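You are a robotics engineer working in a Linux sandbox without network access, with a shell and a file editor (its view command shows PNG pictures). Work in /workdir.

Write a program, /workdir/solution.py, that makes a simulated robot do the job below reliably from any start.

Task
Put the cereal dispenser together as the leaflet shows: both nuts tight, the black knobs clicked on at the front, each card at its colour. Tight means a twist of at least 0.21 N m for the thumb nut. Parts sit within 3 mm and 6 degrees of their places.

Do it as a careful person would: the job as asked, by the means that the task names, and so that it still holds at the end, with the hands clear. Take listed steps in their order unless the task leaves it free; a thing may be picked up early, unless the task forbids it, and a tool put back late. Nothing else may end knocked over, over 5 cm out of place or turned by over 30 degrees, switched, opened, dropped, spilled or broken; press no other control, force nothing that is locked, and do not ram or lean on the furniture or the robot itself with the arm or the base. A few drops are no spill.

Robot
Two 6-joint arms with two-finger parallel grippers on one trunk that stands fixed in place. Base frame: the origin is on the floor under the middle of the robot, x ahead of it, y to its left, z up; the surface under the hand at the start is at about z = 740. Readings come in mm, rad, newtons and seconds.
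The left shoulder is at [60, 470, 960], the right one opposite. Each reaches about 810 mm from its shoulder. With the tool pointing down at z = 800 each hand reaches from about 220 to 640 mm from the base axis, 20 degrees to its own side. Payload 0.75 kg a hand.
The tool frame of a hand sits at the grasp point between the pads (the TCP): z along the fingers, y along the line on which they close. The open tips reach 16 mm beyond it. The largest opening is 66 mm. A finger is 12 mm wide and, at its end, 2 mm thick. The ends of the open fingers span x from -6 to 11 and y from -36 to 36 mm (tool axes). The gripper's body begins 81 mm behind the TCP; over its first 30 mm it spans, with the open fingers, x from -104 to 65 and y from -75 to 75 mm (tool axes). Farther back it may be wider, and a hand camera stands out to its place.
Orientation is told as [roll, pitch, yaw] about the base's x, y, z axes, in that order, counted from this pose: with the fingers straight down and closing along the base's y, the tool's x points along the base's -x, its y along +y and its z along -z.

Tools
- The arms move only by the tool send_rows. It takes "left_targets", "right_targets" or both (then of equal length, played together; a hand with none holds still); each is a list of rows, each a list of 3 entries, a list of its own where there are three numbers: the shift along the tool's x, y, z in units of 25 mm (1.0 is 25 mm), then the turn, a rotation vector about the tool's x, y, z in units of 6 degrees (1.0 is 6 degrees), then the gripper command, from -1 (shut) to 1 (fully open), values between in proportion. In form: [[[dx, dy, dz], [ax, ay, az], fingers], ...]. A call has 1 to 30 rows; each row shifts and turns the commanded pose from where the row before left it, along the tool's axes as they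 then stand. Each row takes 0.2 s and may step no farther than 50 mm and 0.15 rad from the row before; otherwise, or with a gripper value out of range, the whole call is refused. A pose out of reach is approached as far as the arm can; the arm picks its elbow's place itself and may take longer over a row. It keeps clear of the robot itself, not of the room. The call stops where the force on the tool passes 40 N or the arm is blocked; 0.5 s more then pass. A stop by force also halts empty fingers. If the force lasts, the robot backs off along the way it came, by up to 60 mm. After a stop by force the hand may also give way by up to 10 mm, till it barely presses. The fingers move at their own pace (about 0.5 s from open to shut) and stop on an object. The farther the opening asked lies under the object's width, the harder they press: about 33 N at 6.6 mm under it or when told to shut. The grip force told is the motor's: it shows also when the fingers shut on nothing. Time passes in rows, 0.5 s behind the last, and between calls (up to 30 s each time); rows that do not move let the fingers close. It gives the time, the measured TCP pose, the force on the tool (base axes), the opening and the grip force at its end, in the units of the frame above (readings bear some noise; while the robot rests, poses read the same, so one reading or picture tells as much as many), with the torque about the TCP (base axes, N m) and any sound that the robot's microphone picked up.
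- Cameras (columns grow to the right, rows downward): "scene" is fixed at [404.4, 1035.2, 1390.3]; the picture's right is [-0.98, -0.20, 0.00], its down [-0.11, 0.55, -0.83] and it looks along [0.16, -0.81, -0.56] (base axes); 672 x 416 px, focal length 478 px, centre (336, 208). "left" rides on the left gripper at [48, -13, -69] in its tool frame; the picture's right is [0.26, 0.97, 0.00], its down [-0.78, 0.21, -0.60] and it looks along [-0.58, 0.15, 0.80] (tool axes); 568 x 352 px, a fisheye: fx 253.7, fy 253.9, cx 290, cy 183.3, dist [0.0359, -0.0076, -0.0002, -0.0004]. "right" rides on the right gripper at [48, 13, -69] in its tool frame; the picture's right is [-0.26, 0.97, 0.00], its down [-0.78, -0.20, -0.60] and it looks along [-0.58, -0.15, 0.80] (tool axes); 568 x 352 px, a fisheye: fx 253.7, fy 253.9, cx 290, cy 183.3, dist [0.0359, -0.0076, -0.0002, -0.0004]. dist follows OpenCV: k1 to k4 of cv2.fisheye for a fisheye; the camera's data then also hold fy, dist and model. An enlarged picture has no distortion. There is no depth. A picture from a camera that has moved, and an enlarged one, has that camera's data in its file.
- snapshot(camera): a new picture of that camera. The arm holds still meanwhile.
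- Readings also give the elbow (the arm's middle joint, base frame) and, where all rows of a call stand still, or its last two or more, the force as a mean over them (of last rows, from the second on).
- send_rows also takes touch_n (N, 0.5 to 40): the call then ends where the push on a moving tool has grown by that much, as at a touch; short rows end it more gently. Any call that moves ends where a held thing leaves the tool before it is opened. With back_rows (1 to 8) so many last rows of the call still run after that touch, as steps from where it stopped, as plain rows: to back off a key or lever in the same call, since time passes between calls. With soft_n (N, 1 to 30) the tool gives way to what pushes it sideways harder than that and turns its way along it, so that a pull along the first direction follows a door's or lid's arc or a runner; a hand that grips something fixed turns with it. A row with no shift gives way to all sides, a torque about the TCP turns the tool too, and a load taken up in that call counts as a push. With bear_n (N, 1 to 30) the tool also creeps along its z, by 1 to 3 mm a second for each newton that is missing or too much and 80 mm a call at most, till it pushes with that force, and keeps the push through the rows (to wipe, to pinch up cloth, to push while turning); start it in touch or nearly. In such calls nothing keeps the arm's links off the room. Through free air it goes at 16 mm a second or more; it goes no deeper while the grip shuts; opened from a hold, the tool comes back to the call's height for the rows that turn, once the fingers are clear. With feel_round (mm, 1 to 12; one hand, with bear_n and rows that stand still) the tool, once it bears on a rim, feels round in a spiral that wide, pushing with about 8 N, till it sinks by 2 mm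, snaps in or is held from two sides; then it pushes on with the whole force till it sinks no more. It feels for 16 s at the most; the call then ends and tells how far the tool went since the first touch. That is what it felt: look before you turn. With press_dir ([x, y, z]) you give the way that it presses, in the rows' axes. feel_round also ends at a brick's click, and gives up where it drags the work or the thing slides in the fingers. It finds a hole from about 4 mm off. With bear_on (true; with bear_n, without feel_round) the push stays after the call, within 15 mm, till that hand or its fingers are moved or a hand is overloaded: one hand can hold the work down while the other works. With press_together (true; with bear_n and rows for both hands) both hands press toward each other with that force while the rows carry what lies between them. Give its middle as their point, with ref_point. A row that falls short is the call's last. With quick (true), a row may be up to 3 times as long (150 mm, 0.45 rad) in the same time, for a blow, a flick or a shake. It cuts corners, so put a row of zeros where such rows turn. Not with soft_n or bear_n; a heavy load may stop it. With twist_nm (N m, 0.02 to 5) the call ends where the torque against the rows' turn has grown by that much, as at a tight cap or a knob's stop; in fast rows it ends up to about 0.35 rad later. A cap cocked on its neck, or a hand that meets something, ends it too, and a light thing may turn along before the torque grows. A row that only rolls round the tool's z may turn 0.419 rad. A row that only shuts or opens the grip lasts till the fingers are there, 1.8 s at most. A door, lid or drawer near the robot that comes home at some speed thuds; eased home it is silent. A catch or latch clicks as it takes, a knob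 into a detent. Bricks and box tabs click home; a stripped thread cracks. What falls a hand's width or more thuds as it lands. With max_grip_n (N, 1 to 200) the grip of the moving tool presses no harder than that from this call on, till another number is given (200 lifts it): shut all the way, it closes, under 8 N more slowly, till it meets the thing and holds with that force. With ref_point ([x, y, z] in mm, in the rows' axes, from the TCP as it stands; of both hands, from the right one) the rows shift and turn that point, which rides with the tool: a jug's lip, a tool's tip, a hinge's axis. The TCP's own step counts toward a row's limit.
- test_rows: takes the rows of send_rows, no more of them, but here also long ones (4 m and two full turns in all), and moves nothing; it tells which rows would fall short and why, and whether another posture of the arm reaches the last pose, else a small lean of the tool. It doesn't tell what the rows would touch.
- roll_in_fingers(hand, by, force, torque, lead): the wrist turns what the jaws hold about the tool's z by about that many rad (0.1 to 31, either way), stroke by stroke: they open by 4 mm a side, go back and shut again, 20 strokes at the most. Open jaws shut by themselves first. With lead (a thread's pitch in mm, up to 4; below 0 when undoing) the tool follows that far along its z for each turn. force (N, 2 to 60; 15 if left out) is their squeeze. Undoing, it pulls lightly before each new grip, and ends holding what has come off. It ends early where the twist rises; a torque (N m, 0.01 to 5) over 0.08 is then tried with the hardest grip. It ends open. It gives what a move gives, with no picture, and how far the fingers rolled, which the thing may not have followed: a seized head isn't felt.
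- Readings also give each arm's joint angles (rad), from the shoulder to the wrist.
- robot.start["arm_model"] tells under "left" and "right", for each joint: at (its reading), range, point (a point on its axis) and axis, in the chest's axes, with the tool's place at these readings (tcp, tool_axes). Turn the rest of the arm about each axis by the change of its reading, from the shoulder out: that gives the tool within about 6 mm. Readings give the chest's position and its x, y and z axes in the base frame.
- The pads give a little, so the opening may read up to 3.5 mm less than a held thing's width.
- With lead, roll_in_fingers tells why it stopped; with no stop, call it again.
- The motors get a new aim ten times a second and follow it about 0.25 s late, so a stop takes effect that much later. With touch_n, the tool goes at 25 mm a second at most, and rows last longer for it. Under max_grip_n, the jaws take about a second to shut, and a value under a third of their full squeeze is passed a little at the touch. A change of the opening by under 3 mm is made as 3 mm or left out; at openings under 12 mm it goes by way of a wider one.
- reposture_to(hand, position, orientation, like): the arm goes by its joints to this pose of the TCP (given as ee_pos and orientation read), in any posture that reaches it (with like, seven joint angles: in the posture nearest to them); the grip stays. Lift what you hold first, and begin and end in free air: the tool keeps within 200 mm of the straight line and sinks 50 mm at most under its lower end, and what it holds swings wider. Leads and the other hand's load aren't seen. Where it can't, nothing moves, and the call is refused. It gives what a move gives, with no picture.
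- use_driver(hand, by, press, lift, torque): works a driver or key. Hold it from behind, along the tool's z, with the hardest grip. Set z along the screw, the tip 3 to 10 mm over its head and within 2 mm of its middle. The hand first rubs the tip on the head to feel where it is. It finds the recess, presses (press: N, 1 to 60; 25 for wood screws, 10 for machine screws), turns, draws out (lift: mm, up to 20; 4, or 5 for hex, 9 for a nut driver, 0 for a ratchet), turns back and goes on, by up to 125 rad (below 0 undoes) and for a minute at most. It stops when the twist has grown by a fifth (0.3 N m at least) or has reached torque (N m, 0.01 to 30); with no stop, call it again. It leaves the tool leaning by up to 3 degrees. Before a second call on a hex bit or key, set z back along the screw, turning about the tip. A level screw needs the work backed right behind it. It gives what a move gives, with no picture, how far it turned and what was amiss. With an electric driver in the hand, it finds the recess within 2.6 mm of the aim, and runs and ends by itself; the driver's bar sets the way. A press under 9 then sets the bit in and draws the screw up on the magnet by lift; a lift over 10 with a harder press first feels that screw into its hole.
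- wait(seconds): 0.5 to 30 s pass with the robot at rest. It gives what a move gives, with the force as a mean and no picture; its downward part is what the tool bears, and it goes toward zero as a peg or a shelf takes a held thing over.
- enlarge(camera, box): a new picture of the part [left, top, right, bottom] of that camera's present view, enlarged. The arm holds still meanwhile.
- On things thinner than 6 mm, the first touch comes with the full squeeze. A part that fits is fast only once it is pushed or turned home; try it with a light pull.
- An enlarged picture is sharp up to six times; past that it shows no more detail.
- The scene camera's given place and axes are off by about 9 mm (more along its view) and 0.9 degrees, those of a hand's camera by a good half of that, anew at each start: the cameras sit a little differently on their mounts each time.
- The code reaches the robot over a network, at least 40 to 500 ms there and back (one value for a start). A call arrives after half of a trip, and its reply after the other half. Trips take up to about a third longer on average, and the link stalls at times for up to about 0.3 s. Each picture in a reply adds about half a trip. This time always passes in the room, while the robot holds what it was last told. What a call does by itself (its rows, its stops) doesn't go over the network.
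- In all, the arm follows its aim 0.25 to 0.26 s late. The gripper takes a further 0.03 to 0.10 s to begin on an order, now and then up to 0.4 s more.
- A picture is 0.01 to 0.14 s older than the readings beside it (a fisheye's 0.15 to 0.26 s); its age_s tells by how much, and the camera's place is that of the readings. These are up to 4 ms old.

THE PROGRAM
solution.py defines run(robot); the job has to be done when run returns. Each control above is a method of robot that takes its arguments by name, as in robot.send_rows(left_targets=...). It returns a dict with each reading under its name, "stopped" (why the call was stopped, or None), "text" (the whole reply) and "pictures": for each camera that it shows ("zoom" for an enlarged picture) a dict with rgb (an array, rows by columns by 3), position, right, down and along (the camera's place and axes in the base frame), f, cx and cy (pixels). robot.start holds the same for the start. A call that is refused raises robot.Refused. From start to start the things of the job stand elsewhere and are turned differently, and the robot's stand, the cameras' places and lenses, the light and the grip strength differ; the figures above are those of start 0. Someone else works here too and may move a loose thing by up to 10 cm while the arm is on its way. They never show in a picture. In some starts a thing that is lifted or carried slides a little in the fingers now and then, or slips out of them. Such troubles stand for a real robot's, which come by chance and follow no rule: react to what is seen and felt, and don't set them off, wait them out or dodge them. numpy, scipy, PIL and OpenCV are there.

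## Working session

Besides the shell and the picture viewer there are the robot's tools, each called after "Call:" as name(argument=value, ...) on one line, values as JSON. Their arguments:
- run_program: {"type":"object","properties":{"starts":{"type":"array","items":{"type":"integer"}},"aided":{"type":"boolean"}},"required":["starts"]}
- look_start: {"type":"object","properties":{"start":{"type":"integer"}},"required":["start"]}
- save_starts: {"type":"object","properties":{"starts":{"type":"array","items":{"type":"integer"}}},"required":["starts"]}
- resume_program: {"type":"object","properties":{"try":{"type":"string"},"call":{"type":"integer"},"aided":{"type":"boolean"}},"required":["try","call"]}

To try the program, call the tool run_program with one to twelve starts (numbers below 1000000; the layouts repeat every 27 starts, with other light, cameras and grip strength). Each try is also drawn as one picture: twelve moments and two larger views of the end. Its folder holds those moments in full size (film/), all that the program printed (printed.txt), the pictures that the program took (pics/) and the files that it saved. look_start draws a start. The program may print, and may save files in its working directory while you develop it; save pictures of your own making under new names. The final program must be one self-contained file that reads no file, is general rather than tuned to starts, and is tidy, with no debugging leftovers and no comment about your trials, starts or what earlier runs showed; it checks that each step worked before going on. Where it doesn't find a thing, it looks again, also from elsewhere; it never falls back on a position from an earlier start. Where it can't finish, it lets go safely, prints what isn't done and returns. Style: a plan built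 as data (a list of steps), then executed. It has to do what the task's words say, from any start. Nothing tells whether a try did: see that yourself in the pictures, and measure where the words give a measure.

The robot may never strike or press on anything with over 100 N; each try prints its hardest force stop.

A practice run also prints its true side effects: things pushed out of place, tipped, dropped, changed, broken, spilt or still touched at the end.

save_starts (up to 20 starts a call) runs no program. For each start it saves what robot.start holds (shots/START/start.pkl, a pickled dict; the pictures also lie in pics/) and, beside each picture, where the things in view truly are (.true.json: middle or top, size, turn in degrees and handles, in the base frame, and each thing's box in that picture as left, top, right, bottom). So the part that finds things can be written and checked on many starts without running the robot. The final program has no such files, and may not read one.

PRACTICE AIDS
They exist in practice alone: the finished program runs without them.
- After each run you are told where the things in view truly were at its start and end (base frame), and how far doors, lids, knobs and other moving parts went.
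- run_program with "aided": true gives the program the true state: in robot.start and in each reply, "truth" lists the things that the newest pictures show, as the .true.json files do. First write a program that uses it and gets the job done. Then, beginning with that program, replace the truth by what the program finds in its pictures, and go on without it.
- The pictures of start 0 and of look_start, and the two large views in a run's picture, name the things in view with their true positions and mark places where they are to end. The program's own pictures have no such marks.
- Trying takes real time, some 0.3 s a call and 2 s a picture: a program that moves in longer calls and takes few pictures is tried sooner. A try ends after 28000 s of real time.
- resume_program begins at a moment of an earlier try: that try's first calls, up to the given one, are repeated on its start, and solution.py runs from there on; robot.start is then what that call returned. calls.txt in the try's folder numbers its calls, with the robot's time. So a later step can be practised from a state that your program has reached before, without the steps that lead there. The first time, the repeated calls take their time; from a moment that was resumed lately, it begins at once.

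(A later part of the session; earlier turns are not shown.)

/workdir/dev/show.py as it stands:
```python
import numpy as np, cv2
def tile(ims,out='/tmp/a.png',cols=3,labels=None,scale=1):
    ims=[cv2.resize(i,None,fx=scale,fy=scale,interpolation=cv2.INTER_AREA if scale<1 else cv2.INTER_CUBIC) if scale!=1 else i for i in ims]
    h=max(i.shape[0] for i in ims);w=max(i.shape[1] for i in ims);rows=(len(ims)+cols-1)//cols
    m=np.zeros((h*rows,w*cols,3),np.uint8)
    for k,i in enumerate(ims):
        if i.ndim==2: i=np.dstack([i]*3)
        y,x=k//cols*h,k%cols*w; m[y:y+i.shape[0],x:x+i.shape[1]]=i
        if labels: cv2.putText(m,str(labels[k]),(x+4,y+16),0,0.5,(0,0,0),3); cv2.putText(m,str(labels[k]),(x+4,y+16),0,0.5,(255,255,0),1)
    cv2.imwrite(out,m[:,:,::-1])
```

```bash
cd /workdir; wc -l src/*.py dev/*.py; cat solution.py; cat dev/harness.py dev/lib.py
```

```text
   127 src/a_geometry.py
   127 src/b_shapes.py
   214 src/c_parts.py
   258 src/d_vision.py
   315 src/e_arm.py
   183 src/f_world.py
   187 src/g_room.py
   345 src/h_looks.py
   177 src/i_grips.py
   232 src/j_moves.py
   153 src/k_stand.py
    79 src/l_nuts.py
    80 src/m_knobs.py
   135 src/n_steps.py
    81 dev/base.py
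    33 dev/calib.py
    28 dev/calib2.py
     6 dev/ed.py
    62 dev/fake.py
    17 dev/fing.py
    22 dev/fing2.py
    27 dev/fing3.py
    65 dev/fing4.py
    13 dev/fkfit.py
    86 dev/harness.py
    16 dev/hy.py
     6 dev/hy2.py
    34 dev/lay.py
    30 dev/lib.py
    67 dev/m8.py
    16 dev/m8b.py
    14 dev/m8c.py
    14 dev/m8d.py
    11 dev/meas.py
    59 dev/measure.py
     9 dev/mv1.py
    21 dev/mv2.py
    77 dev/pmodels.py
    13 dev/q1.py
    11 dev/rect.py
    60 dev/remodel.py
    10 dev/s12.py
    10 dev/show.py
    42 dev/t1.py
    24 dev/t2.py
    75 dev/t3.py
    14 dev/t4.py
    10 dev/t5.py
    21 dev/t6.py
     7 dev/t7.py
     8 dev/v8.py
    14 dev/vf.py
  3745 total
import sys
sys.path.insert(0,'/workdir/dev')
from harness import *
def after(w):
    side=LEFT; stand=w.of(STAND)[0]
    knob=next_part(w,KNOB,side); arm,seat=retry(w,lambda:fetch(w,knob,seat_for(w,KNOB,side)))
    cameras=bring_over(w,arm,seat); wheel=seat.base; chute=wheel.parent
    line_up(w,arm,seat,cameras,seat.depth+5)
    w.exp=(arm,seat,cameras); save(w,f'state_50_{w.robot.n}.pkl')
    S0=seat.T.copy()
    def off(): return (twist_of(inv(S0)@knob.T,np.zeros(3))*F).round(1)
    def look():
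        w.loosen(stand,ON_TABLE[0],.3*ON_TABLE[1]); w.loosen(wheel,(.3,1.5,.3),(1,3,1))
        check_hold(w,arm,cameras,[stand,chute,wheel],wheel.T[:3,3]+(-30,0,20),50)
        note('look',off(),'rel',(offset(knob,seat)*F).round(1),'wheel',(offset(wheel,wheel.seat)*F).round(1)); truth(w,'stand','chute','paddle','knob')
    poise(arm,seat,np.zeros(2))
    for k in range(4):
        arm.lower(2.5,seat.inward); note('lower',off(),arm.force)
    look()
    for out in range(6,-22,-3):
        st=arm.follow(arm.line(arm.q,S0@pose((0,0,out))@inv(knob.local)),25,learn=False,start=arm.goal); note('push',out,off(),arm.force,st,arm.reply['text'].split('\n')[0][:100])
        if st: break
        if out%6==0: look()
    look()
    arm.follow([arm.q],25,learn=False); arm.grip(48); arm.held=None
    slide(arm,shifted(arm.T,-30*seat.inward),50); w.put(knob,wheel,knob.T@pose((0,0,-30)),2,2)
    observe(w,[stand,chute,wheel,knob],wheel.T[:3,3]+(-30,0,20),50,cameras); truth(w,'stand','chute','paddle','knob')
def run(robot):
    drive(robot,15,(26,12),after)
from lib import *
import lib,io,traceback
class Counter:
    def __init__(s,robot,n0=0): s._r=robot; s.start=robot.start; s.Refused=robot.Refused; s.n=n0; s.t=0; s.truth=None
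    def __getattr__(s,k):
        f=getattr(s._r,k)
        def g(**kw):
            r=f(**kw); s.n+=1; s.t=r.get('time',s.t)
            if r.get('truth'): s.truth=r['truth']
            if r.get('stopped') or k=='roll_in_fingers' or 'ound' in r['text'].split('\n')[0]: note('CALL',k,r.get('stopped'),'|',' '.join(l for l in r['text'].split('\n') if not l.startswith(('left_','right_','chest','time')))[:300])
            elif any(x in r['text'] for x in('click','thud','crack')): note('SOUND',[l for l in r['text'].split('\n') if any(x in l for x in('click','thud','crack'))])
            return r
        return g
KINDS={k:v for k,v in vars(lib).items() if isinstance(v,Kind)}
class P(pickle.Pickler):
    def persistent_id(s,o):
        if isinstance(o,Counter): return 'robot'
        if isinstance(o,Kind): return next((k for k,v in KINDS.items() if v is o),None)
def save(w,name):
    P(open(name,'wb')).dump((w,w.robot.start))
def restore(name,robot):
    class U(pickle.Unpickler):
        def persistent_load(s,i): return robot if i=='robot' else KINDS[i]
    w,start=U(open(name,'rb')).load(); robot.start=start
    return w
def begin(robot,resume=None,n0=0):
    c=Counter(robot,n0); lib.DEV['robot']=c; lib.DEV['log']=open('log.txt','w',buffering=1)
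    if resume: return restore(resume,c)
    c.start={k:v for k,v in robot.start.items()}
    return World(c)
import re
def brief(w): return ' '.join(f'{t.kind.name[:3]}{np.r_[t.T[:3,3]-[0,0,740],yaw_of(t.T)/DEG].round().astype(int).tolist()}'.replace(' ','') for t in w.things)
def drive(robot,upto=None,frm=None,after=None):
    """frm=(run, index of the last step done)"""
    start=re.search(r'start(\d+)',os.getcwd()).group(1); first=0
    if frm:
        f=glob.glob(f'/workdir/runs/{frm[0]:03d}_start{start}*/state_{frm[1]}_*.pkl')[0]; first=frm[1]+1
        w=begin(robot,f,int(f.rsplit('_',1)[1][:-4]))
    else: w=begin(robot)
    try:
        for k,step in list(enumerate(lib.PLAN))[first:upto]:
            note('STEP',k,step.name)
            if not perform(w,step): note('FAILED',k,step.name); break
            save(w,f'state_{k}_{w.robot.n}.pkl')
            if k<2: note(brief(w))
        else:
            if after: after(w)
    except Exception: note('ERROR',traceback.format_exc())
    note('END',brief(w))
    return w
def _case(w,things,views):
    for v in views:
        a=v.camera.parent
        if a and v.fisheye:
            d=apart(v.told,a.reading@w.mounts[a.side])
            if d[0]>.4: note('CREEP',a.side,round(d[0],2),round(d[1]*57,2),v.picture.get('age_s'))
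    if not os.path.exists('/workdir/dev/KEEP'): return
    V=[(dict(v.picture,rgb=cv2.imencode('.jpg',v.rgb,[cv2.IMWRITE_JPEG_QUALITY,98,cv2.IMWRITE_JPEG_SAMPLING_FACTOR,cv2.IMWRITE_JPEG_SAMPLING_FACTOR_444])[1]),v.camera.parent) for v in views]
    P(open(f'case_{w.robot.n:04d}.pkl','wb')).dump((w,things,V))
lib.DEV['case']=_case
def case(f):
    class U(pickle.Unpickler):
        def persistent_load(s,i): return None if i=='robot' else KINDS[i]
    w,things,V=U(open(f,'rb')).load()
    return w,things,[w.view(dict(p,rgb=cv2.imdecode(p['rgb'],1)),a) for p,a in V]
_send=Arm.send
def _logged(s,rows,**o):
    q0=s.q; aim=s.aim; r=_send(s,rows,**o)
    pickle.dump(dict(n=s.robot.n,side=s.side,rows=len(rows),q0=q0,q=s.q,aim=aim,goal=s.goal,way=s.way.copy(),edges=s.edges.copy(),force=s.force,torque=s.reply[s.side+'_torque'],held=s.held and s.held.kind.name,by=[f.name for f in traceback.extract_stack()[-6:-1]],stopped=r,o=o),open('moves.pkl','ab'))
    return r
Arm.send=_logged
def moves(d):
    f=open(f'/workdir/runs/{d}/moves.pkl','rb'); out=[]
    while True:
        try: out.append(pickle.load(f))
        except EOFError: return out
F=np.array([1,1,1,57,57,57])
def retry(w,fn):
    out=[]
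    assert perform(w,Step('x',lambda w:out.append(fn())))
    return out[0]
def state(robot,run,k):
    start=re.search(r'start(\d+)',os.getcwd()).group(1)
    f=glob.glob(f'/workdir/runs/{run:03d}_start{start}*/state_{k}_*.pkl')[0]
    return begin(robot,f,int(f.rsplit('_',1)[1][:-4]))
def truth(w,*names): note('truth',*[(t['name'],t['centre'],t['yaw'],t['tilt'],t['foot_top_z']) for t in w.robot.truth or [] if any(n in t['name'] for n in names)])
import os,glob,sys,pickle,time,json
os.environ['OPENBLAS_NUM_THREADS']='1'
for _f in sorted(glob.glob('/workdir/src/[a-z]_*.py')):
    exec(compile(open(_f).read(),_f,'exec'))
from show import tile
np.set_printoptions(precision=2,suppress=True,linewidth=160)
def overlay(view,bodies,others=(),col=(0,255,0),im=None,most=2500,up=1):
    if im is None: im=cv2.resize(view.rgb,None,fx=up,fy=up,interpolation=cv2.INTER_CUBIC) if up>1 else view.rgb.copy()
    p,_=view.edge_points(bodies,others,most)
    if len(p):
        for u in np.rint((view.project(p)+.5)*up-.5).astype(int):
            if 0<=u[1]<im.shape[0] and 0<=u[0]<im.shape[1]: im[u[1],u[0]]=col
    return im
DEV={'robot':None,'log':None,'t0':time.time(),'pic':0}
def note(*a,level=1):
    r=DEV['robot']; line=(f'[{r.n} {r.t:.0f}s {time.time()-DEV["t0"]:.0f}w] ' if r else '')+('. ' if level>1 else '')+' '.join(map(str,a))
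    if DEV['log']: DEV['log'].write(line+'\n')
    elif level<=DEV.get('level',1): print(line)
def view_name(w,v): return (v.camera.parent.side if v.camera.parent else 'scene')+('' if v.fisheye else 'Z')
def dump_views(w,views,name=None):
    if not DEV['log']: return
    ims=[]
    for v in views:
        if v is None: continue
        w.recall(v); im=(255*(v.rgb/255.)**.75).astype(np.uint8)
        for t in w.things: overlay(v,[t.body],w.bodies([t]),(255,0,255) if t.parent in w.arms else (0,255,0),im,most=500)
        ims.append(im if im.shape[1]<700 else cv2.resize(im,(672,416),interpolation=cv2.INTER_AREA))
    if ims: tile(ims,f'v{DEV["robot"].n:04d}_{name or "survey"}.jpg',4 if len(ims)>6 else 3)
def keep_case(w,things,views):
    if DEV.get('case'): DEV['case'](w,things,views)
```

```bash
cd /workdir; cat src/a_geometry.py src/b_shapes.py src/c_parts.py
```

```text
import contextlib
import functools
import itertools
import math
from dataclasses import dataclass

import cv2
import numpy as np
from scipy.spatial import ConvexHull
from scipy.spatial.transform import Rotation

cv2.setNumThreads(1)

# ------------------------------------------------------------------------------------------------
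# Geometry. Lengths are in mm, angles in rad, poses are 4 x 4 matrices.
# ------------------------------------------------------------------------------------------------

TABLE = 740.0
DEG = math.pi / 180
UP = np.array([0.0, 0.0, 1.0])
norm = np.linalg.norm


def rx(a):
    c, s = math.cos(a), math.sin(a)
    return np.array([[1, 0, 0], [0, c, -s], [0, s, c]])


def ry(a):
    c, s = math.cos(a), math.sin(a)
    return np.array([[c, 0, s], [0, 1, 0], [-s, 0, c]])


def rz(a):
    c, s = math.cos(a), math.sin(a)
    return np.array([[c, -s, 0], [s, c, 0], [0, 0, 1]])


def rot(vector):
    return cv2.Rodrigues(np.asarray(vector, float))[0]


def rotvec(R):
    return Rotation.from_matrix(R).as_rotvec()


def pose(p=(0, 0, 0), R=None):
    T = np.eye(4)
    T[:3, 3] = p
    if R is not None:
        T[:3, :3] = R
    return T


def inv(T):
    return pose(-T[:3, :3].T @ T[:3, 3], T[:3, :3].T)


def apply(T, points):
    return np.asarray(points, float) @ T[:3, :3].T + T[:3, 3]


def shifted(T, by):
    return pose(by) @ T


def on_table(x, y, yaw):
    return pose((x, y, TABLE), rz(yaw))


def yaw_of(T):
    return math.atan2(T[1, 0] - T[0, 1], T[0, 0] + T[1, 1])


def wrap(a, period=2 * math.pi):
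    return (a + period / 2) % period - period / 2


def unit(v):
    return np.asarray(v, float) / (norm(v) + 1e-12)


def angle_between(a, b):
    return math.acos(min(1.0, max(-1.0, float(unit(a) @ unit(b)))))


def skew(v):
    return np.array([[0, -v[2], v[1]], [v[2], 0, -v[0]], [-v[1], v[0], 0]])


def motion(twist, pivot):
    """The rigid motion that turns by twist[3:] about the pivot and shifts by twist[:3]."""
    R = rot(twist[3:])
    return pose(pivot - R @ pivot + twist[:3], R)


def twist_of(D, pivot):
    return np.r_[apply(D, pivot) - pivot, rotvec(D[:3, :3])]


def carry(T, pivot):
    """The matrix that takes a small twist in the axes of T to one about the pivot."""
    R = T[:3, :3]
    return np.block([[R, skew(T[:3, 3] - pivot) @ R], [np.zeros((3, 3)), R]])


def spread(T, shift, turn, pivot):
    """Covariance about the pivot for standard deviations (mm, degrees) given in the axes of T."""
    A = carry(T, pivot) * np.r_[np.broadcast_to(shift, 3), np.broadcast_to(turn, 3) * DEG]
    return A @ A.T


def blend(A, B, share):
    D = inv(A) @ B
    return A @ pose(D[:3, 3] * share, rot(rotvec(D[:3, :3]) * share))


def apart(A, B):
    return norm(A[:3, 3] - B[:3, 3]), norm(rotvec(A[:3, :3].T @ B[:3, :3]))


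def gap(a, b):
    """How far two convex polygons are apart, at least; negative if they overlap."""
    sides = np.vstack([a - np.roll(a, 1, 0), b - np.roll(b, 1, 0)])
    normals = sides[:, ::-1] * [1, -1] / norm(sides, axis=1, keepdims=True)
    p, q = a @ normals.T, b @ normals.T
    return float(np.maximum(p.min(0) - q.max(0), q.min(0) - p.max(0)).max())
# ------------------------------------------------------------------------------------------------
# Shapes: the edges that a camera sees, and convex solids for hiding and for clearance.
# ------------------------------------------------------------------------------------------------


def rect(hx, hy, z, x=0.0, y=0.0):
    return np.array([[x + hx, y + hy, z], [x - hx, y + hy, z], [x - hx, y - hy, z], [x + hx, y - hy, z]], float)


def circle(centre, r, axis=UP, n=24):
    u = unit(np.cross(axis, [0.0, 1.0, 0.0] if abs(axis[1]) < 0.9 else [1.0, 0.0, 0.0]))
    v = np.cross(axis, u)
    a = np.arange(n)[:, None] * 2 * math.pi / n
    return np.asarray(centre, float) + r * (np.cos(a) * u + np.sin(a) * v)


class Shape:
    def __init__(self, clear=False):
        self.clear = clear
        self.edges, self.rods, self.hulls = [], [], []
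        self.outline = []       # the level edges that it is searched by
        self.marks = []         # the edges that tell which way round it stands

    def line(self, a, b):
        self.edges.append((a, b))

    def loop(self, points, outline=False):
        sides = list(zip(points, np.roll(points, -1, 0)))
        self.edges += sides
        if outline:
            self.outline += sides

    def ring(self, centre, r, axis=UP, outline=False):
        self.loop(circle(centre, r * 1.006, axis), outline)

    def solid(self, *point_sets):
        self.hulls.append(np.vstack(point_sets))

    def block(self, x0, x1, y0, y1, z0, z1):
        self.solid(list(itertools.product((x0, x1), (y0, y1), (z0, z1))))

    def sides(self, low, high):
        self.edges += list(zip(low, high))

    def rod(self, a, b, r):
        a, b = np.array(a, float), np.array(b, float)
        self.rods.append((a, b, r))
        self.solid(circle(a, r, unit(b - a), 10), circle(b, r, unit(b - a), 10))

    def frame(self, hx, hy, holes, z0, z1, y=0.0):
        """A plate with a row of holes (x, half length, y, half width) through it."""
        ends = [-hx] + [e for h in holes for e in (h[0] - h[1], h[0] + h[1])] + [hx]
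        for x0, x1 in zip(ends[::2], ends[1::2]):
            self.block(x0, x1, y - hy, y + hy, z0, z1)
        self.block(-hx, hx, y - hy, holes[0][2] - holes[0][3], z0, z1)
        self.block(-hx, hx, holes[0][2] + holes[0][3], y + hy, z0, z1)

    def segments(self, eye):
        """All edges as (n, 2, 3), with the outlines of the rods as seen from the eye."""
        found = list(self.edges)
        for a, b, r in self.rods:
            axis = unit(b - a)
            out = eye - a - axis * ((eye - a) @ axis)
            c = min(0.999, r / (norm(out) + 1e-9))
            for s in (-1, 1):
                offset = r * (c * unit(out) + s * math.sqrt(1 - c * c) * np.cross(axis, unit(out)))
                found.append((a + offset, b + offset))
        return np.array(found, float).reshape(-1, 2, 3)

    def planes(self):
        """(solids, faces, 4): a point is inside a solid where all of n . x + d are negative."""
        faces = [np.unique(ConvexHull(h).equations.round(4), axis=0) for h in self.hulls]
        most = max(len(f) for f in faces)
        return np.array([np.vstack([f] + [f[:1]] * (most - len(f))) for f in faces], np.float32)

    def bounds(self):
        corners = np.vstack(self.hulls or self.edges)
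        return corners.min(0), corners.max(0)

    def middle(self):
        return sum(self.bounds) / 2

    def radius(self):
        return norm(self.bounds[1] - self.middle)

    def hides(self, eye, points, margin):
        """Which points lie behind or in a solid that is grown by the margin."""
        planes = self.planes
        rays = points - eye
        length = norm(rays, axis=1)
        along = np.clip(rays @ (self.middle - eye) / length ** 2, 0, 1)
        near = norm(eye + rays * along[:, None] - self.middle, axis=1) < self.radius + abs(margin)
        hidden = np.zeros(len(points), bool)
        if near.any():
            start = (planes[..., :3] @ eye + planes[..., 3] - margin).astype(np.float32)[..., None]
            rate = planes[..., :3] @ rays[near].T.astype(np.float32) + np.float32(1e-9)
            cross = -start / rate
            enter = np.where(rate < 0, cross, 0).max(1)
            leave = np.where(rate > 0, cross, 1).min(1)
            hidden[near] = ((enter < leave) & (enter < 1) & (leave > 0)).any(0)
        return hidden

    def distance(self, points):
        """A lower bound of each point's distance from the solids, negative inside."""
        planes = self.planes
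        return (planes[..., :3] @ points.T.astype(np.float32) + planes[..., 3:]).max(1).min(0)

    @functools.lru_cache(None)
    def skin(self, spacing):
        """Points spread over the faces of the solids."""
        points = []
        for hull in self.hulls:
            for corners in hull[ConvexHull(hull).simplices]:
                n = math.ceil(norm(corners - np.roll(corners, 1, 0), axis=1).max() / spacing)
                points.append([(i, j, n - i - j) for i in range(n + 1) for j in range(n + 1 - i)] @ corners / n)
        points = np.vstack(points)
        return np.vstack(self.hulls + [points[np.unique((points / spacing).round(), axis=0, return_index=True)[1]]])

    def marks_alone(self):
        alone = Shape()
        alone.edges, alone.hulls = self.marks, self.hulls
        return alone
# ------------------------------------------------------------------------------------------------
# The kit. Each part's frame lies under its middle as it rests on the table; -y is its front.
# ------------------------------------------------------------------------------------------------

STATION, POST, AXIS = 58.0, 125.2, 20.0     # the stand's two stations and posts, and their y
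POST_TOP, STUD_TOP, SLOT = 105.0, 132.8, -54.0
BRIDGE_TOP = POST_TOP + 12
CHUTE_FOOT = BRIDGE_TOP - 24
THREAD, PITCH = 7.5, 1.25       # how far over the bridge a nut meets its thread, and what a turn takes it down
PADDLES = 9.35      # the y of the paddles' middle on their wheel
SOCKET = 14.5       # how far a knob slips onto its shaft before it has to be pressed
FORWARD = np.array([0.0, 1.0, 0.0])


def stand_shape():
    s = Shape()
    s.loop(rect(143, 64.9, 0))
    s.loop(rect(143, 17.3, 19.8, 0, -47.6))
    s.line((-143, 64.9, 13.8), (143, 64.9, 13.8))
    s.loop(rect(101.4, 29.2, 13.8, 0, AXIS), True)
    s.loop(rect(101.4, 29.2, 6.6, 0, AXIS))
    s.outline += list(zip(rect(143, 65, 13), np.roll(rect(143, 65, 13), -1, 0)))
    s.block(-143, 143, -64.9, 64.9, 0, 6.6)
    s.frame(143, 64.9, [(0, 101.4, AXIS, 29.2)], 0, 13.8)
    s.block(-143, 143, -64.9, -30.3, 0, 19.8)
    for k in (-1, 1):
        s.line((k * 143, -30.3, 13.8), (k * 143, 64.9, 13.8))
        s.line((k * 143, 64.9, 0), (k * 143, 64.9, 13.8))
        s.line((k * 143, -64.9, 0), (k * 143, -64.9, 19.8))
        s.loop(rect(28.6, 2.3, 19.8, k * STATION, SLOT))
        s.loop(np.array([(k * STATION + x * 28.2, -65.3, z) for x, z in ((-1, 5.4), (1, 5.4), (1, 16.3), (-1, 16.3))]))
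        for r, low, high, top in ((8.9, 13.8, POST_TOP, 8.9), (3.7, POST_TOP, STUD_TOP, 3.0)):
            s.rod((k * POST, AXIS, low), (k * POST, AXIS, high), r)
            s.ring((k * POST, AXIS, high), top)
        s.ring((k * POST, AXIS, 13.8), 8.9)
    return s


def pan_shape():
    s = Shape()
    s.loop(rect(99.5, 27.6, 17.7), True)
    s.loop(rect(99.7, 28, 1.8))
    s.loop(rect(97.2, 24.8, 3.3))
    s.frame(99.8, 28, [(0, 98.5, 0, 26.5)], 0.5, 17.4)
    return s


def bridge_shape():
    s = Shape()
    for half, x in (((141, 29.5), 0), ((23, 23), -STATION), ((23, 23), STATION)):
        low, high = rect(*half, 0.3, x), rect(*half, 11.7, x)
        s.loop(high, True)
        s.loop(low)
        s.sides(low, high)
    for k in (-1, 1):
        s.ring((k * POST, 0, 11.7), 4.3)
    s.frame(141, 29.5, [(k * STATION, 23, 0, 23) for k in (-1, 1)], 0.3, 11.7)
    return s


def box_shape(hx, hy, height):
    s = Shape()
    low, high = rect(hx, hy, 0), rect(hx, hy, height)
    s.loop(high, True)
    s.loop(low)
    s.sides(low, high)
    s.solid(low, high)
    return s


def full_rack_shape():
    s = box_shape(40, 42, 16)
    for k in (-1, 1):
        low, high = rect(28, 2, 16, 0, k * 24), rect(28, 2, 47, 0, k * 24)
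        s.loop(high, True)
        s.loop(low)
        s.sides(low, high)
        s.solid(low, high)
    return s


def nut_shape():
    s = Shape()
    for r, low, high in ((8.6, 0, 4.8), (14.05, 4.8, 14.8)):
        s.rod((0, 0, low), (0, 0, high), r)
        s.ring((0, 0, low), r)
    s.ring((0, 0, 14.8), 14.05, outline=True)
    s.ring((0, 0, 14.8), 4.2, outline=True)
    return s


def chute_shape():
    s = Shape()
    for k in (-1, 1):
        for r in (29, 26):
            top = [((k * r, -r, 84), (k * r, r, 84))] + [((m * 5.5, k * r, 84), (m * r, k * r, 84)) for m in (-1, 1)]
            slot = [((m * 5.5, k * r, 84), (m * 5.5, k * r, 50)) for m in (-1, 1)]
            slot.append(((-5.5, k * r, 50), (5.5, k * r, 50)))
            s.edges += top + slot
            s.outline += top
            s.marks += slot + [((k * r, -4, 84), (k * r, 4, 84))]
        s.block(k * 26, k * 29, -29, 29, 24, 84)
        s.block(-29, 29, k * 26, k * 29, 24, 50)
        for m in (-1, 1):
            s.block(m * 5.5, m * 29, k * 26, k * 29, 24, 84)
            s.line((m * 5.5, k * 26, 84), (m * 5.5, k * 29, 84))
    s.loop(rect(28.8, 28.8, 24))
    s.loop(rect(29, 29, 27.8))
    s.loop(rect(20.2, 20.2, 0))
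    s.sides(rect(29, 29, 24), rect(29, 29, 84))
    s.solid(rect(20.2, 20.2, 0), rect(22.5, 22.5, 12), rect(22.5, 22.5, 24))
    s.block(-29, 29, -29, 29, 24, 28)
    return s


def wheel_shape():
    s = Shape()
    for a, b in ((-40.5, -14.5), (33.2, 40.5)):
        s.rod((0, a, 20), (0, b, 20), 5)
    for y in (-40.5, 40.5):
        s.ring((0, y, 20), 4.6, FORWARD)
    for k in range(6):
        T = pose((0, 0, 20), ry(k * math.pi / 3))
        faces = [apply(T, [(5, -14.5, t), (22.4, -14.5, t), (22.4, 33.2, t), (5, 33.2, t)]) for t in (-1.3, 1.3)]
        for face in faces:
            s.sides(face[:-1], face[1:])
        s.solid(*faces, apply(T, [(0, -14.5, 0), (0, 33.2, 0)]))
    for k in (-1, 1):
        corners = [(k * 5, -14.5, 20), (k * 22.4, -14.5, 20), (k * 22.4, 33.2, 20), (k * 5, 33.2, 20)]
        s.outline += list(zip(corners, corners[1:]))
        s.outline += [((k * 5, -40, 20), (k * 5, -14.5, 20)), ((k * 11.2, -14.5, 39), (k * 11.2, 33.2, 39))]
        s.marks += [((k * 4.8, -40, 21.5), (k * 4.8, -24, 21.5)), ((k * 3.5, -40.5, 23.5), (0, -40.5, 24.8))]
    return s


def knob_shape():
    s = Shape()
    s.rod((0, 0, 0), (0, 0, 20.5), 16.2)
    s.ring((0, 0, 20.5), 16.2, outline=True)
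    s.ring((0, 0, 0), 16.2)
    s.ring((0, 0, 22), 14.9)
    return s


def hopper_shape():
    s = Shape(clear=True)
    for half, z, outline in ((48, 98, True), (45, 98, True), (32.4, 0, True), (26.3, 10, True), (29.3, 10, False)):
        s.loop(rect(half, half, z), outline)
    s.sides(rect(47.2, 47.2, 45), rect(47.2, 47.2, 98))
    s.sides(rect(29.2, 29.2, 11.3), rect(47.2, 47.2, 45))
    s.sides(rect(31.6, 31.6, 0), rect(31.6, 31.6, 11.3))
    s.frame(48, 48, [(0, 45, 0, 45)], 45, 98)
    s.solid(rect(32.4, 32.4, 0), rect(32.4, 32.4, 12), rect(48, 48, 45))
    return s


def lid_shape():
    s = Shape()
    s.loop(rect(50, 50, 10.9), True)
    s.loop(rect(50, 50, 7.7))
    s.loop(rect(43.5, 43.5, 0))
    s.block(-50, 50, -50, 50, 7.7, 10.9)
    s.block(-43.5, 43.5, -43.5, 43.5, 0, 7.7)
    for r, low, high in ((7.9, 10.9, 18.7), (11.8, 18.7, 31.6)):
        s.rod((0, 0, low), (0, 0, high), r)
        s.ring((0, 0, low), r)
    s.ring((0, 0, 31.6), 11.8, outline=True)
    return s


def leaflet_shape():
    s = Shape()
    low, high = np.array([(-210.4, 0, 2), (210.4, 0, 2)]), np.array([(-210.4, 157, 253), (210.4, 157, 253)])
    s.loop(np.vstack([low, high[::-1]]))
    s.outline += [tuple(low), tuple(high)]
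    steps = [low + (high - low) * k / 6 for k in range(7)]
    for a, b in zip(steps, steps[1:]):
        s.solid(a, b, a * [1, 1, 0], b * [1, 1, 0])
    return s


@dataclass(eq=False)
class Kind:
    name: str
    shape: Shape
    period: float       # the turn about its upright after which it looks the same; 0 if it is round
    count: int
    plain: float = 1.0  # how plainly its edges show

    def variants(self, T):
        """The poses that the thing can't be told apart in."""
        turns = round(2 * math.pi / self.period) if self.period else 1
        return [T @ pose(R=rz(k * self.period)) for k in range(turns)]

    def footprint(self, T):
        (x0, y0, _), (x1, y1, _) = self.shape.bounds
        corners = circle((0, 0, 0), x1, n=8) if not self.period else [(x0, y0, 0), (x1, y0, 0), (x1, y1, 0), (x0, y1, 0)]
        return apply(T, corners)[:, :2]


STAND = Kind("stand", stand_shape(), 2 * math.pi, 1)
BRIDGE = Kind("bridge", bridge_shape(), math.pi, 1)
PAN = Kind("pan", pan_shape(), math.pi, 1)
FULL_RACK = Kind("rack", full_rack_shape(), math.pi, 1)
RACK = Kind("rack", box_shape(40, 42, 16), math.pi, 1)
CARD = Kind("card", box_shape(27.9, 1.85, 42), 2 * math.pi, 2)
NUT = Kind("nut", nut_shape(), 0, 2)
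CHUTE = Kind("chute", chute_shape(), math.pi, 2)
WHEEL = Kind("wheel", wheel_shape(), 2 * math.pi, 2)
KNOB = Kind("knob", knob_shape(), 0, 2)
HOPPER = Kind("hopper", hopper_shape(), math.pi / 2, 2, 0.65)
LID = Kind("lid", lid_shape(), math.pi / 2, 2)
LEAFLET = Kind("leaflet", leaflet_shape(), 2 * math.pi, 1)
KIT = STAND, BRIDGE, PAN, LID, CHUTE, FULL_RACK, WHEEL, HOPPER, KNOB, NUT
```

```bash
cd /workdir; cat src/e_arm.py
```

```text
# ------------------------------------------------------------------------------------------------
# One arm: its kinematics with calibrated errors, its hand's shape, and moves that allow for friction.
# ------------------------------------------------------------------------------------------------

DOWN = np.diag([-1.0, 1.0, -1.0])
UPPER_ARM, FOREARM, WRIST = np.array([59.55, 0.0, 300.0]), 300.0, 199.7
LOWEST = np.array([-2.0, -1.6, 0.5, -2.95, 0.22, -2.95])
HIGHEST = np.array([2.0, 1.17, 2.95, 2.95, 2.13, 2.95])
WIDE = 66.0
# Standard deviations of an arm's errors: the joints' zeros, the shoulder's pose, the tool's pose, and
# what the joints stray beyond that from one posture to the next.
STRAY = np.array([0.7, 1.0, 1.0, 2.0, 2.0, 2.0]) * 1e-3
SCATTER = np.array([0.9, 0.0, 4.5, 1.5, 2.5, 1.5]) * 1e-3     # of the joints about their aims
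ARM_DOUBT = np.r_[np.array([1, 1, 1, 3.5, 3.5, 3.5]) * DEG, [2.0] * 3, [0.3 * DEG] * 3,
                  [1.0] * 3, [0.25 * DEG] * 3, STRAY]


def aimed(yaw, tilt=0.0):
    """The tool's axes: fingers down, then leaning by tilt in the direction yaw, camera trailing."""
    return rz(yaw) @ ry(-tilt) @ DOWN


def finger_point(side, width, x, z, out=0.0):
    return np.array([x, side * (width / 2 + 0.3 + 0.0962 * (16 - z) + out), z])


def finger_edges(width):
    """The straight edges of both fingers that the hand's camera sees, in the tool's frame."""
    s = Shape(clear=True)
    for k in (-1, 1):
        at = functools.partial(finger_point, k, width)
        s.line(at(7.5, 16, 1.4), at(18.3, -39.6, 20.5))
        s.line(at(7.5, 16), at(18.3, -39.6))
        s.sides([at(7.5, 16), at(-2.5, 16), at(1.15, -2), at(1.15, -2)],
                [at(-2.5, 16), at(-27.3, -53.6), at(-17.1, -53.6), at(9.8, -45.6)])
    return s


@functools.lru_cache(None)
def jaws_shape(width):
    """The solids of the fingers, in the tool's frame."""
    s = Shape()
    for k in (-1, 1):
        tip, waist, root = (16, -2.5, 7.5, 1.6), (-40, -22.5, 18.4, 21), (-81, -30, 24, 22)
        for rings in ((tip, waist), (waist, (-50, -26, 27, 22), root)):
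            s.solid([finger_point(k, width, x, z, out) for z, *xs, thick in rings for x in xs for out in (0, thick)])
    return s


@functools.lru_cache(None)
def palm_shape(sign):
    """The solids of the hand's body and its cameras, in the tool's frame."""
    s = Shape()
    s.block(-25, 25, -78, 78, -112, -81)
    s.block(-32, 32, -32, 32, -225, -112)
    s.block(-104, -30, -24, 24, -150, -81)
    s.block(34, 66, 13 * sign - 17, 13 * sign + 17, -125, -64)
    return s


def link_shapes():
    column, upper, fore = Shape(), Shape(), Shape()
    column.block(-75, 75, -75, 75, -130, 45)
    upper.block(-35, 35, -55, 55, 0, 330)
    upper.block(-35, 95, -55, 55, 265, 335)
    fore.block(-32, 32, -50, 50, -30, 200)
    fore.block(-30, 30, -42, 42, 200, 325)
    return column, upper, fore


LINKS = link_shapes()


class Frame:
    """A pose that is given in its parent's frame, and that pictures correct."""
    size = 6

    def __init__(self):
        self.parent, self.local = None, np.eye(4)

    @property
    def T(self):
        return self.local if self.parent is None else self.parent.T @ self.local

    def slopes(self, pivot):
        return carry(self.T, pivot)

    def nudge(self, by):
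        self.local = self.local @ motion(by, np.zeros(3))


class Arm(Frame):
    size = len(ARM_DOUBT)
    clicks = 0      # how many have been heard in its moves

    def __init__(self, robot, side):
        super().__init__()
        self.robot, self.side = robot, side
        self.sign = 1 if side == "right" else -1
        self.shoulder = np.array([60.0, -470.0 * self.sign, 960.0])
        self.errors = np.zeros(self.size)
        self.nudge(0.0)
        self.camera, self.held, self.lost = Frame(), None, False
        self.read(robot.start)
        self.opening, self.looked_from = min(WIDE, self.width), self.q
        self.command, self.aim, self.goal = self.reading, self.q, self.q
        self.way, self.edges = np.zeros(6), np.zeros((2, 6))

    @property
    def T(self):
        return self.tool(self.q)

    def nudge(self, by):
        self.errors = self.errors + by
        self.zeros = self.errors[:6] + self.errors[18:]
        self.base, self.tip = motion(self.errors[6:12], self.shoulder), motion(self.errors[12:18], np.zeros(3))

    def read(self, reply):
        roll, pitch, yaw = reply[f"{self.side}_orientation"]
        self.reading = pose(reply[f"{self.side}_ee_pos"], rz(yaw) @ ry(pitch) @ rx(roll) @ DOWN)
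        coarse = np.delete(np.array(reply[f"{self.side}_joint angles"], float), 2)
        T, points, axes = self.links(coarse)
        J = np.cross(axes, T[:3, 3] - np.array(points))
        self.q = coarse + J @ np.linalg.solve(J.T @ J + 170 ** 2 * np.eye(3), (self.reading - T)[:3, 3])
        self.width = reply[f"{self.side}_gripper_width"]
        self.squeeze = reply[f"{self.side}_grasp_force"]
        self.force = np.array(reply[f"{self.side}_ft_force"])
        self.torque = np.array(reply[f"{self.side}_torque"])
        self.clicks += "click" in reply["text"]
        self.reply = reply  #dbg
        return reply

    def lose_aim(self):
        """After a stop, the robot goes on from about where the tool is."""
        self.way, self.edges, self.lost = np.zeros(6), np.zeros((2, 6)), True
        self.aim, self.goal, self.command = self.q, self.q, self.reading

    def links(self, q):
        """The frames at the shoulder, elbow, wrist and tool, and the six axes, without errors."""
        turn = rz(self.sign * q[0])
        elbow = self.shoulder + turn @ ry(q[1]) @ UPPER_ARM
        fore = turn @ ry(q[1] + q[2])
        wrist = elbow + fore[:, 2] * FOREARM
        rolled = fore @ rz(self.sign * q[3])
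        R = rolled @ ry(q[4]) @ rz(self.sign * q[5])
        axes = [self.sign * UP, turn[:, 1], turn[:, 1], self.sign * fore[:, 2], rolled[:, 1], self.sign * R[:, 2]]
        return pose(wrist + R[:, 2] * WRIST, R), [self.shoulder, self.shoulder, elbow, wrist, wrist, wrist], axes

    def tool(self, q):
        """Where the tool truly is at these joint readings."""
        return self.base @ self.links(q + self.zeros)[0] @ self.tip

    def bodies(self, q, width):
        """The solids of the jaws, the palm and the links, as (shape, pose)."""
        q = q + self.zeros
        T, points, _ = self.links(q)
        turn = rz(self.sign * q[0])
        poses = pose(points[0], turn), pose(points[0], turn @ ry(q[1])), pose(points[2], turn @ ry(q[1] + q[2]))
        T = self.base @ T @ self.tip
        return [(jaws_shape(2 * round(width / 2)), T), (palm_shape(self.sign), T), *zip(LINKS, poses)]

    def slopes(self, pivot):
        """How the tool moves about the pivot with each of the errors; the first six are the joints."""
        T, points, axes = self.links(self.q + self.zeros)
        joints = np.vstack([np.cross(axes, pivot - np.array(points)).T, np.array(axes).T])
        return np.hstack([joints, carry(pose(self.shoulder), pivot), carry(T, pivot), joints])

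    def solve(self, T):
        """The joint readings at which the tool truly is at T, or None."""
        T = inv(self.base) @ T @ inv(self.tip)
        x, y, z = T[:3, 3] - T[:3, 2] * WRIST - self.shoulder
        upper, crook = norm(UPPER_ARM), math.atan2(UPPER_ARM[0], UPPER_ARM[2])
        c = (x * x + y * y + z * z - upper ** 2 - FOREARM ** 2) / (2 * upper * FOREARM)
        if abs(c) >= 1:
            return None
        bend, turn = math.acos(c), math.atan2(y, x)
        lean = math.atan2(math.hypot(x, y), z) - math.atan2(FOREARM * math.sin(bend), upper + FOREARM * c)
        M = (rz(turn) @ ry(lean + bend)).T @ T[:3, :3]
        q = np.array([self.sign * turn, lean - crook, bend + crook, self.sign * math.atan2(M[1, 2], M[0, 2]),
                      math.acos(min(1, max(-1, M[2, 2]))), self.sign * math.atan2(M[2, 1], -M[2, 0])])
        q -= self.zeros
        return q if np.all(q >= LOWEST) and np.all(q <= HIGHEST) else None

    def line(self, q, T, step=12.0):
        """Joint readings along the straight line from the tool's pose at q to T, or None."""
        start = self.tool(q)
        length, turn = apart(start, T)
        count = max(1, math.ceil(max(length, 120 * turn) / step))
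        path = [q] + [self.solve(blend(start, T, k / count)) for k in range(1, count + 1)]
        if any(p is None for p in path) or np.abs(np.diff(path, axis=0)).max() > 0.6:
            return None
        return path[1:]

    def lead(self, q, way):
        """How far each joint's command has to lead it while it moves that way."""
        out = norm((self.links(q)[1][3] - self.shoulder)[:2])
        band = np.array([0.003, 0.004 + 3.4e-5 * out, 0.009, 0.004, 0.005, 0.003])
        learnt = np.where(way > 0, self.edges[1], np.where(way < 0, self.edges[0], self.edges.mean(0)))
        return np.array([0, -5.3e-5 * out, -0.004, 0, 0, 0]) + way * band + learnt

    def rows(self, aims, opening):
        """Rows that take the commanded pose through these joint aims."""
        rows = []
        for aim in aims:
            start, end = self.command, self.links(aim)[0]
            length, turn = apart(start, end)
            count = max(1, math.ceil(max(length / 49, turn / 0.148)))
            for k in range(1, count + 1):
                T = blend(start, end, k / count)
                D = inv(self.command) @ T
                rows.append([list(D[:3, 3] / 25), list(rotvec(D[:3, :3]) / (6 * DEG)), opening / 33 - 1])
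                self.command = T
        self.aim, self.opening = aims[-1], opening
        return rows

    def send(self, rows, **options):
        for first in range(0, len(rows), 30):
            reply = self.read(self.robot.send_rows(**{f"{self.side}_targets": rows[first:first + 30]}, **options))
            if reply["stopped"]:
                self.lose_aim()
                return reply["stopped"]
        return None

    def paced(self, path, speed):
        """The path in rows of 0.2 s at this speed (mm/s), with a gentle start and end."""
        fine = np.vstack([np.linspace(a, b, 2 + int(np.abs(b - a).max() / 0.05))[1:] for a, b in zip(path, path[1:])])
        fine = np.vstack([path[:1], fine])
        poses = [self.links(q)[0] for q in fine]
        steps = [max(length, 330 * turn) + 1e-9 for length, turn in map(apart, poses, poses[1:])]
        along = np.r_[0, np.cumsum(np.maximum(steps, 220 * np.abs(np.diff(fine, axis=0)).max(1)))]
        marks, left, step = [], along[-1], min(3.0, speed / 5)
        while left > 0:
            marks.append(left)
            left -= min(step, max(12.0, left / 2))
            step = min(2.2 * step, speed / 5)
        return [np.array([np.interp(m, along, joint) for joint in fine.T]) for m in marks[::-1]]

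    def follow(self, path, speed=220.0, opening=None, learn=True, start=None, **options):
        """Move through these joint readings. Tells why the robot stopped short, or None."""
        start = last = self.q if start is None else start
        self.goal, aims = path[-1], []
        for q in self.paced(np.array([start, *path]), speed):
            moves = np.abs(q - last) > 0.0009
            self.way = np.where(moves, np.sign(q - last), self.way)
            last = np.where(moves, q, last)
            aims.append(q + self.lead(q, self.way))
        stopped = self.send(self.rows(aims + aims[-1:] * 2, self.opening if opening is None else opening), **options)
        if learn and not stopped:
            miss = np.clip(path[-1] - self.q, -0.02, 0.02)
            far = np.abs(self.q - start).max() > 0.12
            for row, way in enumerate((-1, 1)):
                self.edges[row] += miss * np.where(self.way == way, 0.5, 0.45 if far else 0.2)
        return stopped

    def settle(self, T, tolerance=1.0, point=(0, 0, 16), tries=5):
        """Correct the last move till the point (tool axes) is where it would be with the tool at T."""
        q = self.solve(T)
        for left in range(tries, -1, -1):
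            now = self.T
            miss = apply(now, point) - apply(T, point)
            miss = max(norm(miss[:2]), abs(miss[2]) / 2.5, 60 * apart(now, T)[1])
            if miss < tolerance or not left or q is None or self.follow([q], 60):
                return miss

    def jog(self, steps, learn=True):
        """Turn some joints by these steps in one row, while friction holds the others."""
        self.goal, self.way = self.q + steps, np.sign(steps)
        stopped = self.send(self.rows([self.goal + self.lead(self.goal, self.way)] * 3, self.opening))
        if learn and not stopped:
            self.edges += np.clip(self.goal - self.q, -0.01, 0.01) * np.where(self.way == [[1], [-1]], 0.15, 0.35)
        return stopped

    def lower(self, by, learn=False):
        """Lower the hand by its shoulder joint alone, which keeps it on a known arc."""
        return self.jog(np.eye(6)[1] * by / norm((self.T[:3, 3] - self.shoulder)[:2]), learn)

    def poise(self, T, point, radius, tolerance=0.45, tries=6):
        """Trim the joints till lowering by a few mm would take the point (tool axes) to where it is at T."""
        weights = np.array([1, 1, 1, 30, 30, radius])
        choices = [np.array(c) for c in itertools.product((0, 1), (1,), *[(0, 1)] * 4)]
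        for left in range(tries, -1, -1):
            pivot = apply(self.T, point)
            J, miss = weights[:, None] * self.slopes(pivot)[:, :6], weights * twist_of(T @ inv(self.T), pivot)
            options = [np.linalg.lstsq(J * c, miss, rcond=1e-9)[0] * c for c in choices]
            misses = norm(options @ J.T - miss, axis=1)
            steps = options[np.argmin(np.hypot(misses, 0.4 * norm(choices * SCATTER * norm(J[:2], axis=0), axis=1)))]
            steps = options[0] if misses[0] < tolerance or not left else steps
            height = -steps[1] * J[2, 1]
            steps[1] = 0 if 2 < height < 8 else (height - 4.5) / -J[2, 1]
            note("poise", round(misses[0], 2), round(height, 1), (1000 * steps).round(), level=2)  #dbg
            if not left or not steps.any() or self.jog(steps):
                return misses[0]

    def roll(self, by, step, **options):
        """Turn the tool about its own z, in rows of at most this step."""
        count = math.ceil(abs(by) / step + 1e-6)
        self.command, self.aim = self.command @ pose(R=rz(by)), self.aim + [0, 0, 0, 0, 0, self.sign * by]
        return self.send([[[0, 0, 0], [0, 0, by / count / (6 * DEG)], self.opening / 33 - 1]] * count, **options)

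    def grip(self, opening, **options):
        self.send(self.rows([self.aim], opening), **options)
        return self.width

    def rest(self, seconds=0.5):
        return self.read(self.robot.wait(seconds=seconds))

    def restate(self):
        """Tell the robot anew where the hand, free in the air, is to be, so that the command is known."""
        self.lose_aim()
        self.aim = self.q + self.lead(self.q, self.way)
        self.command = self.links(self.aim)[0]
        angles = list(Rotation.from_matrix(self.command[:3, :3] @ DOWN).as_euler("xyz"))
        self.read(self.robot.reposture_to(hand=self.side, position=list(self.command[:3, 3]), orientation=angles,
                                          like=list(np.insert(self.q, 2, 0.0))))
        self.lost = False
```

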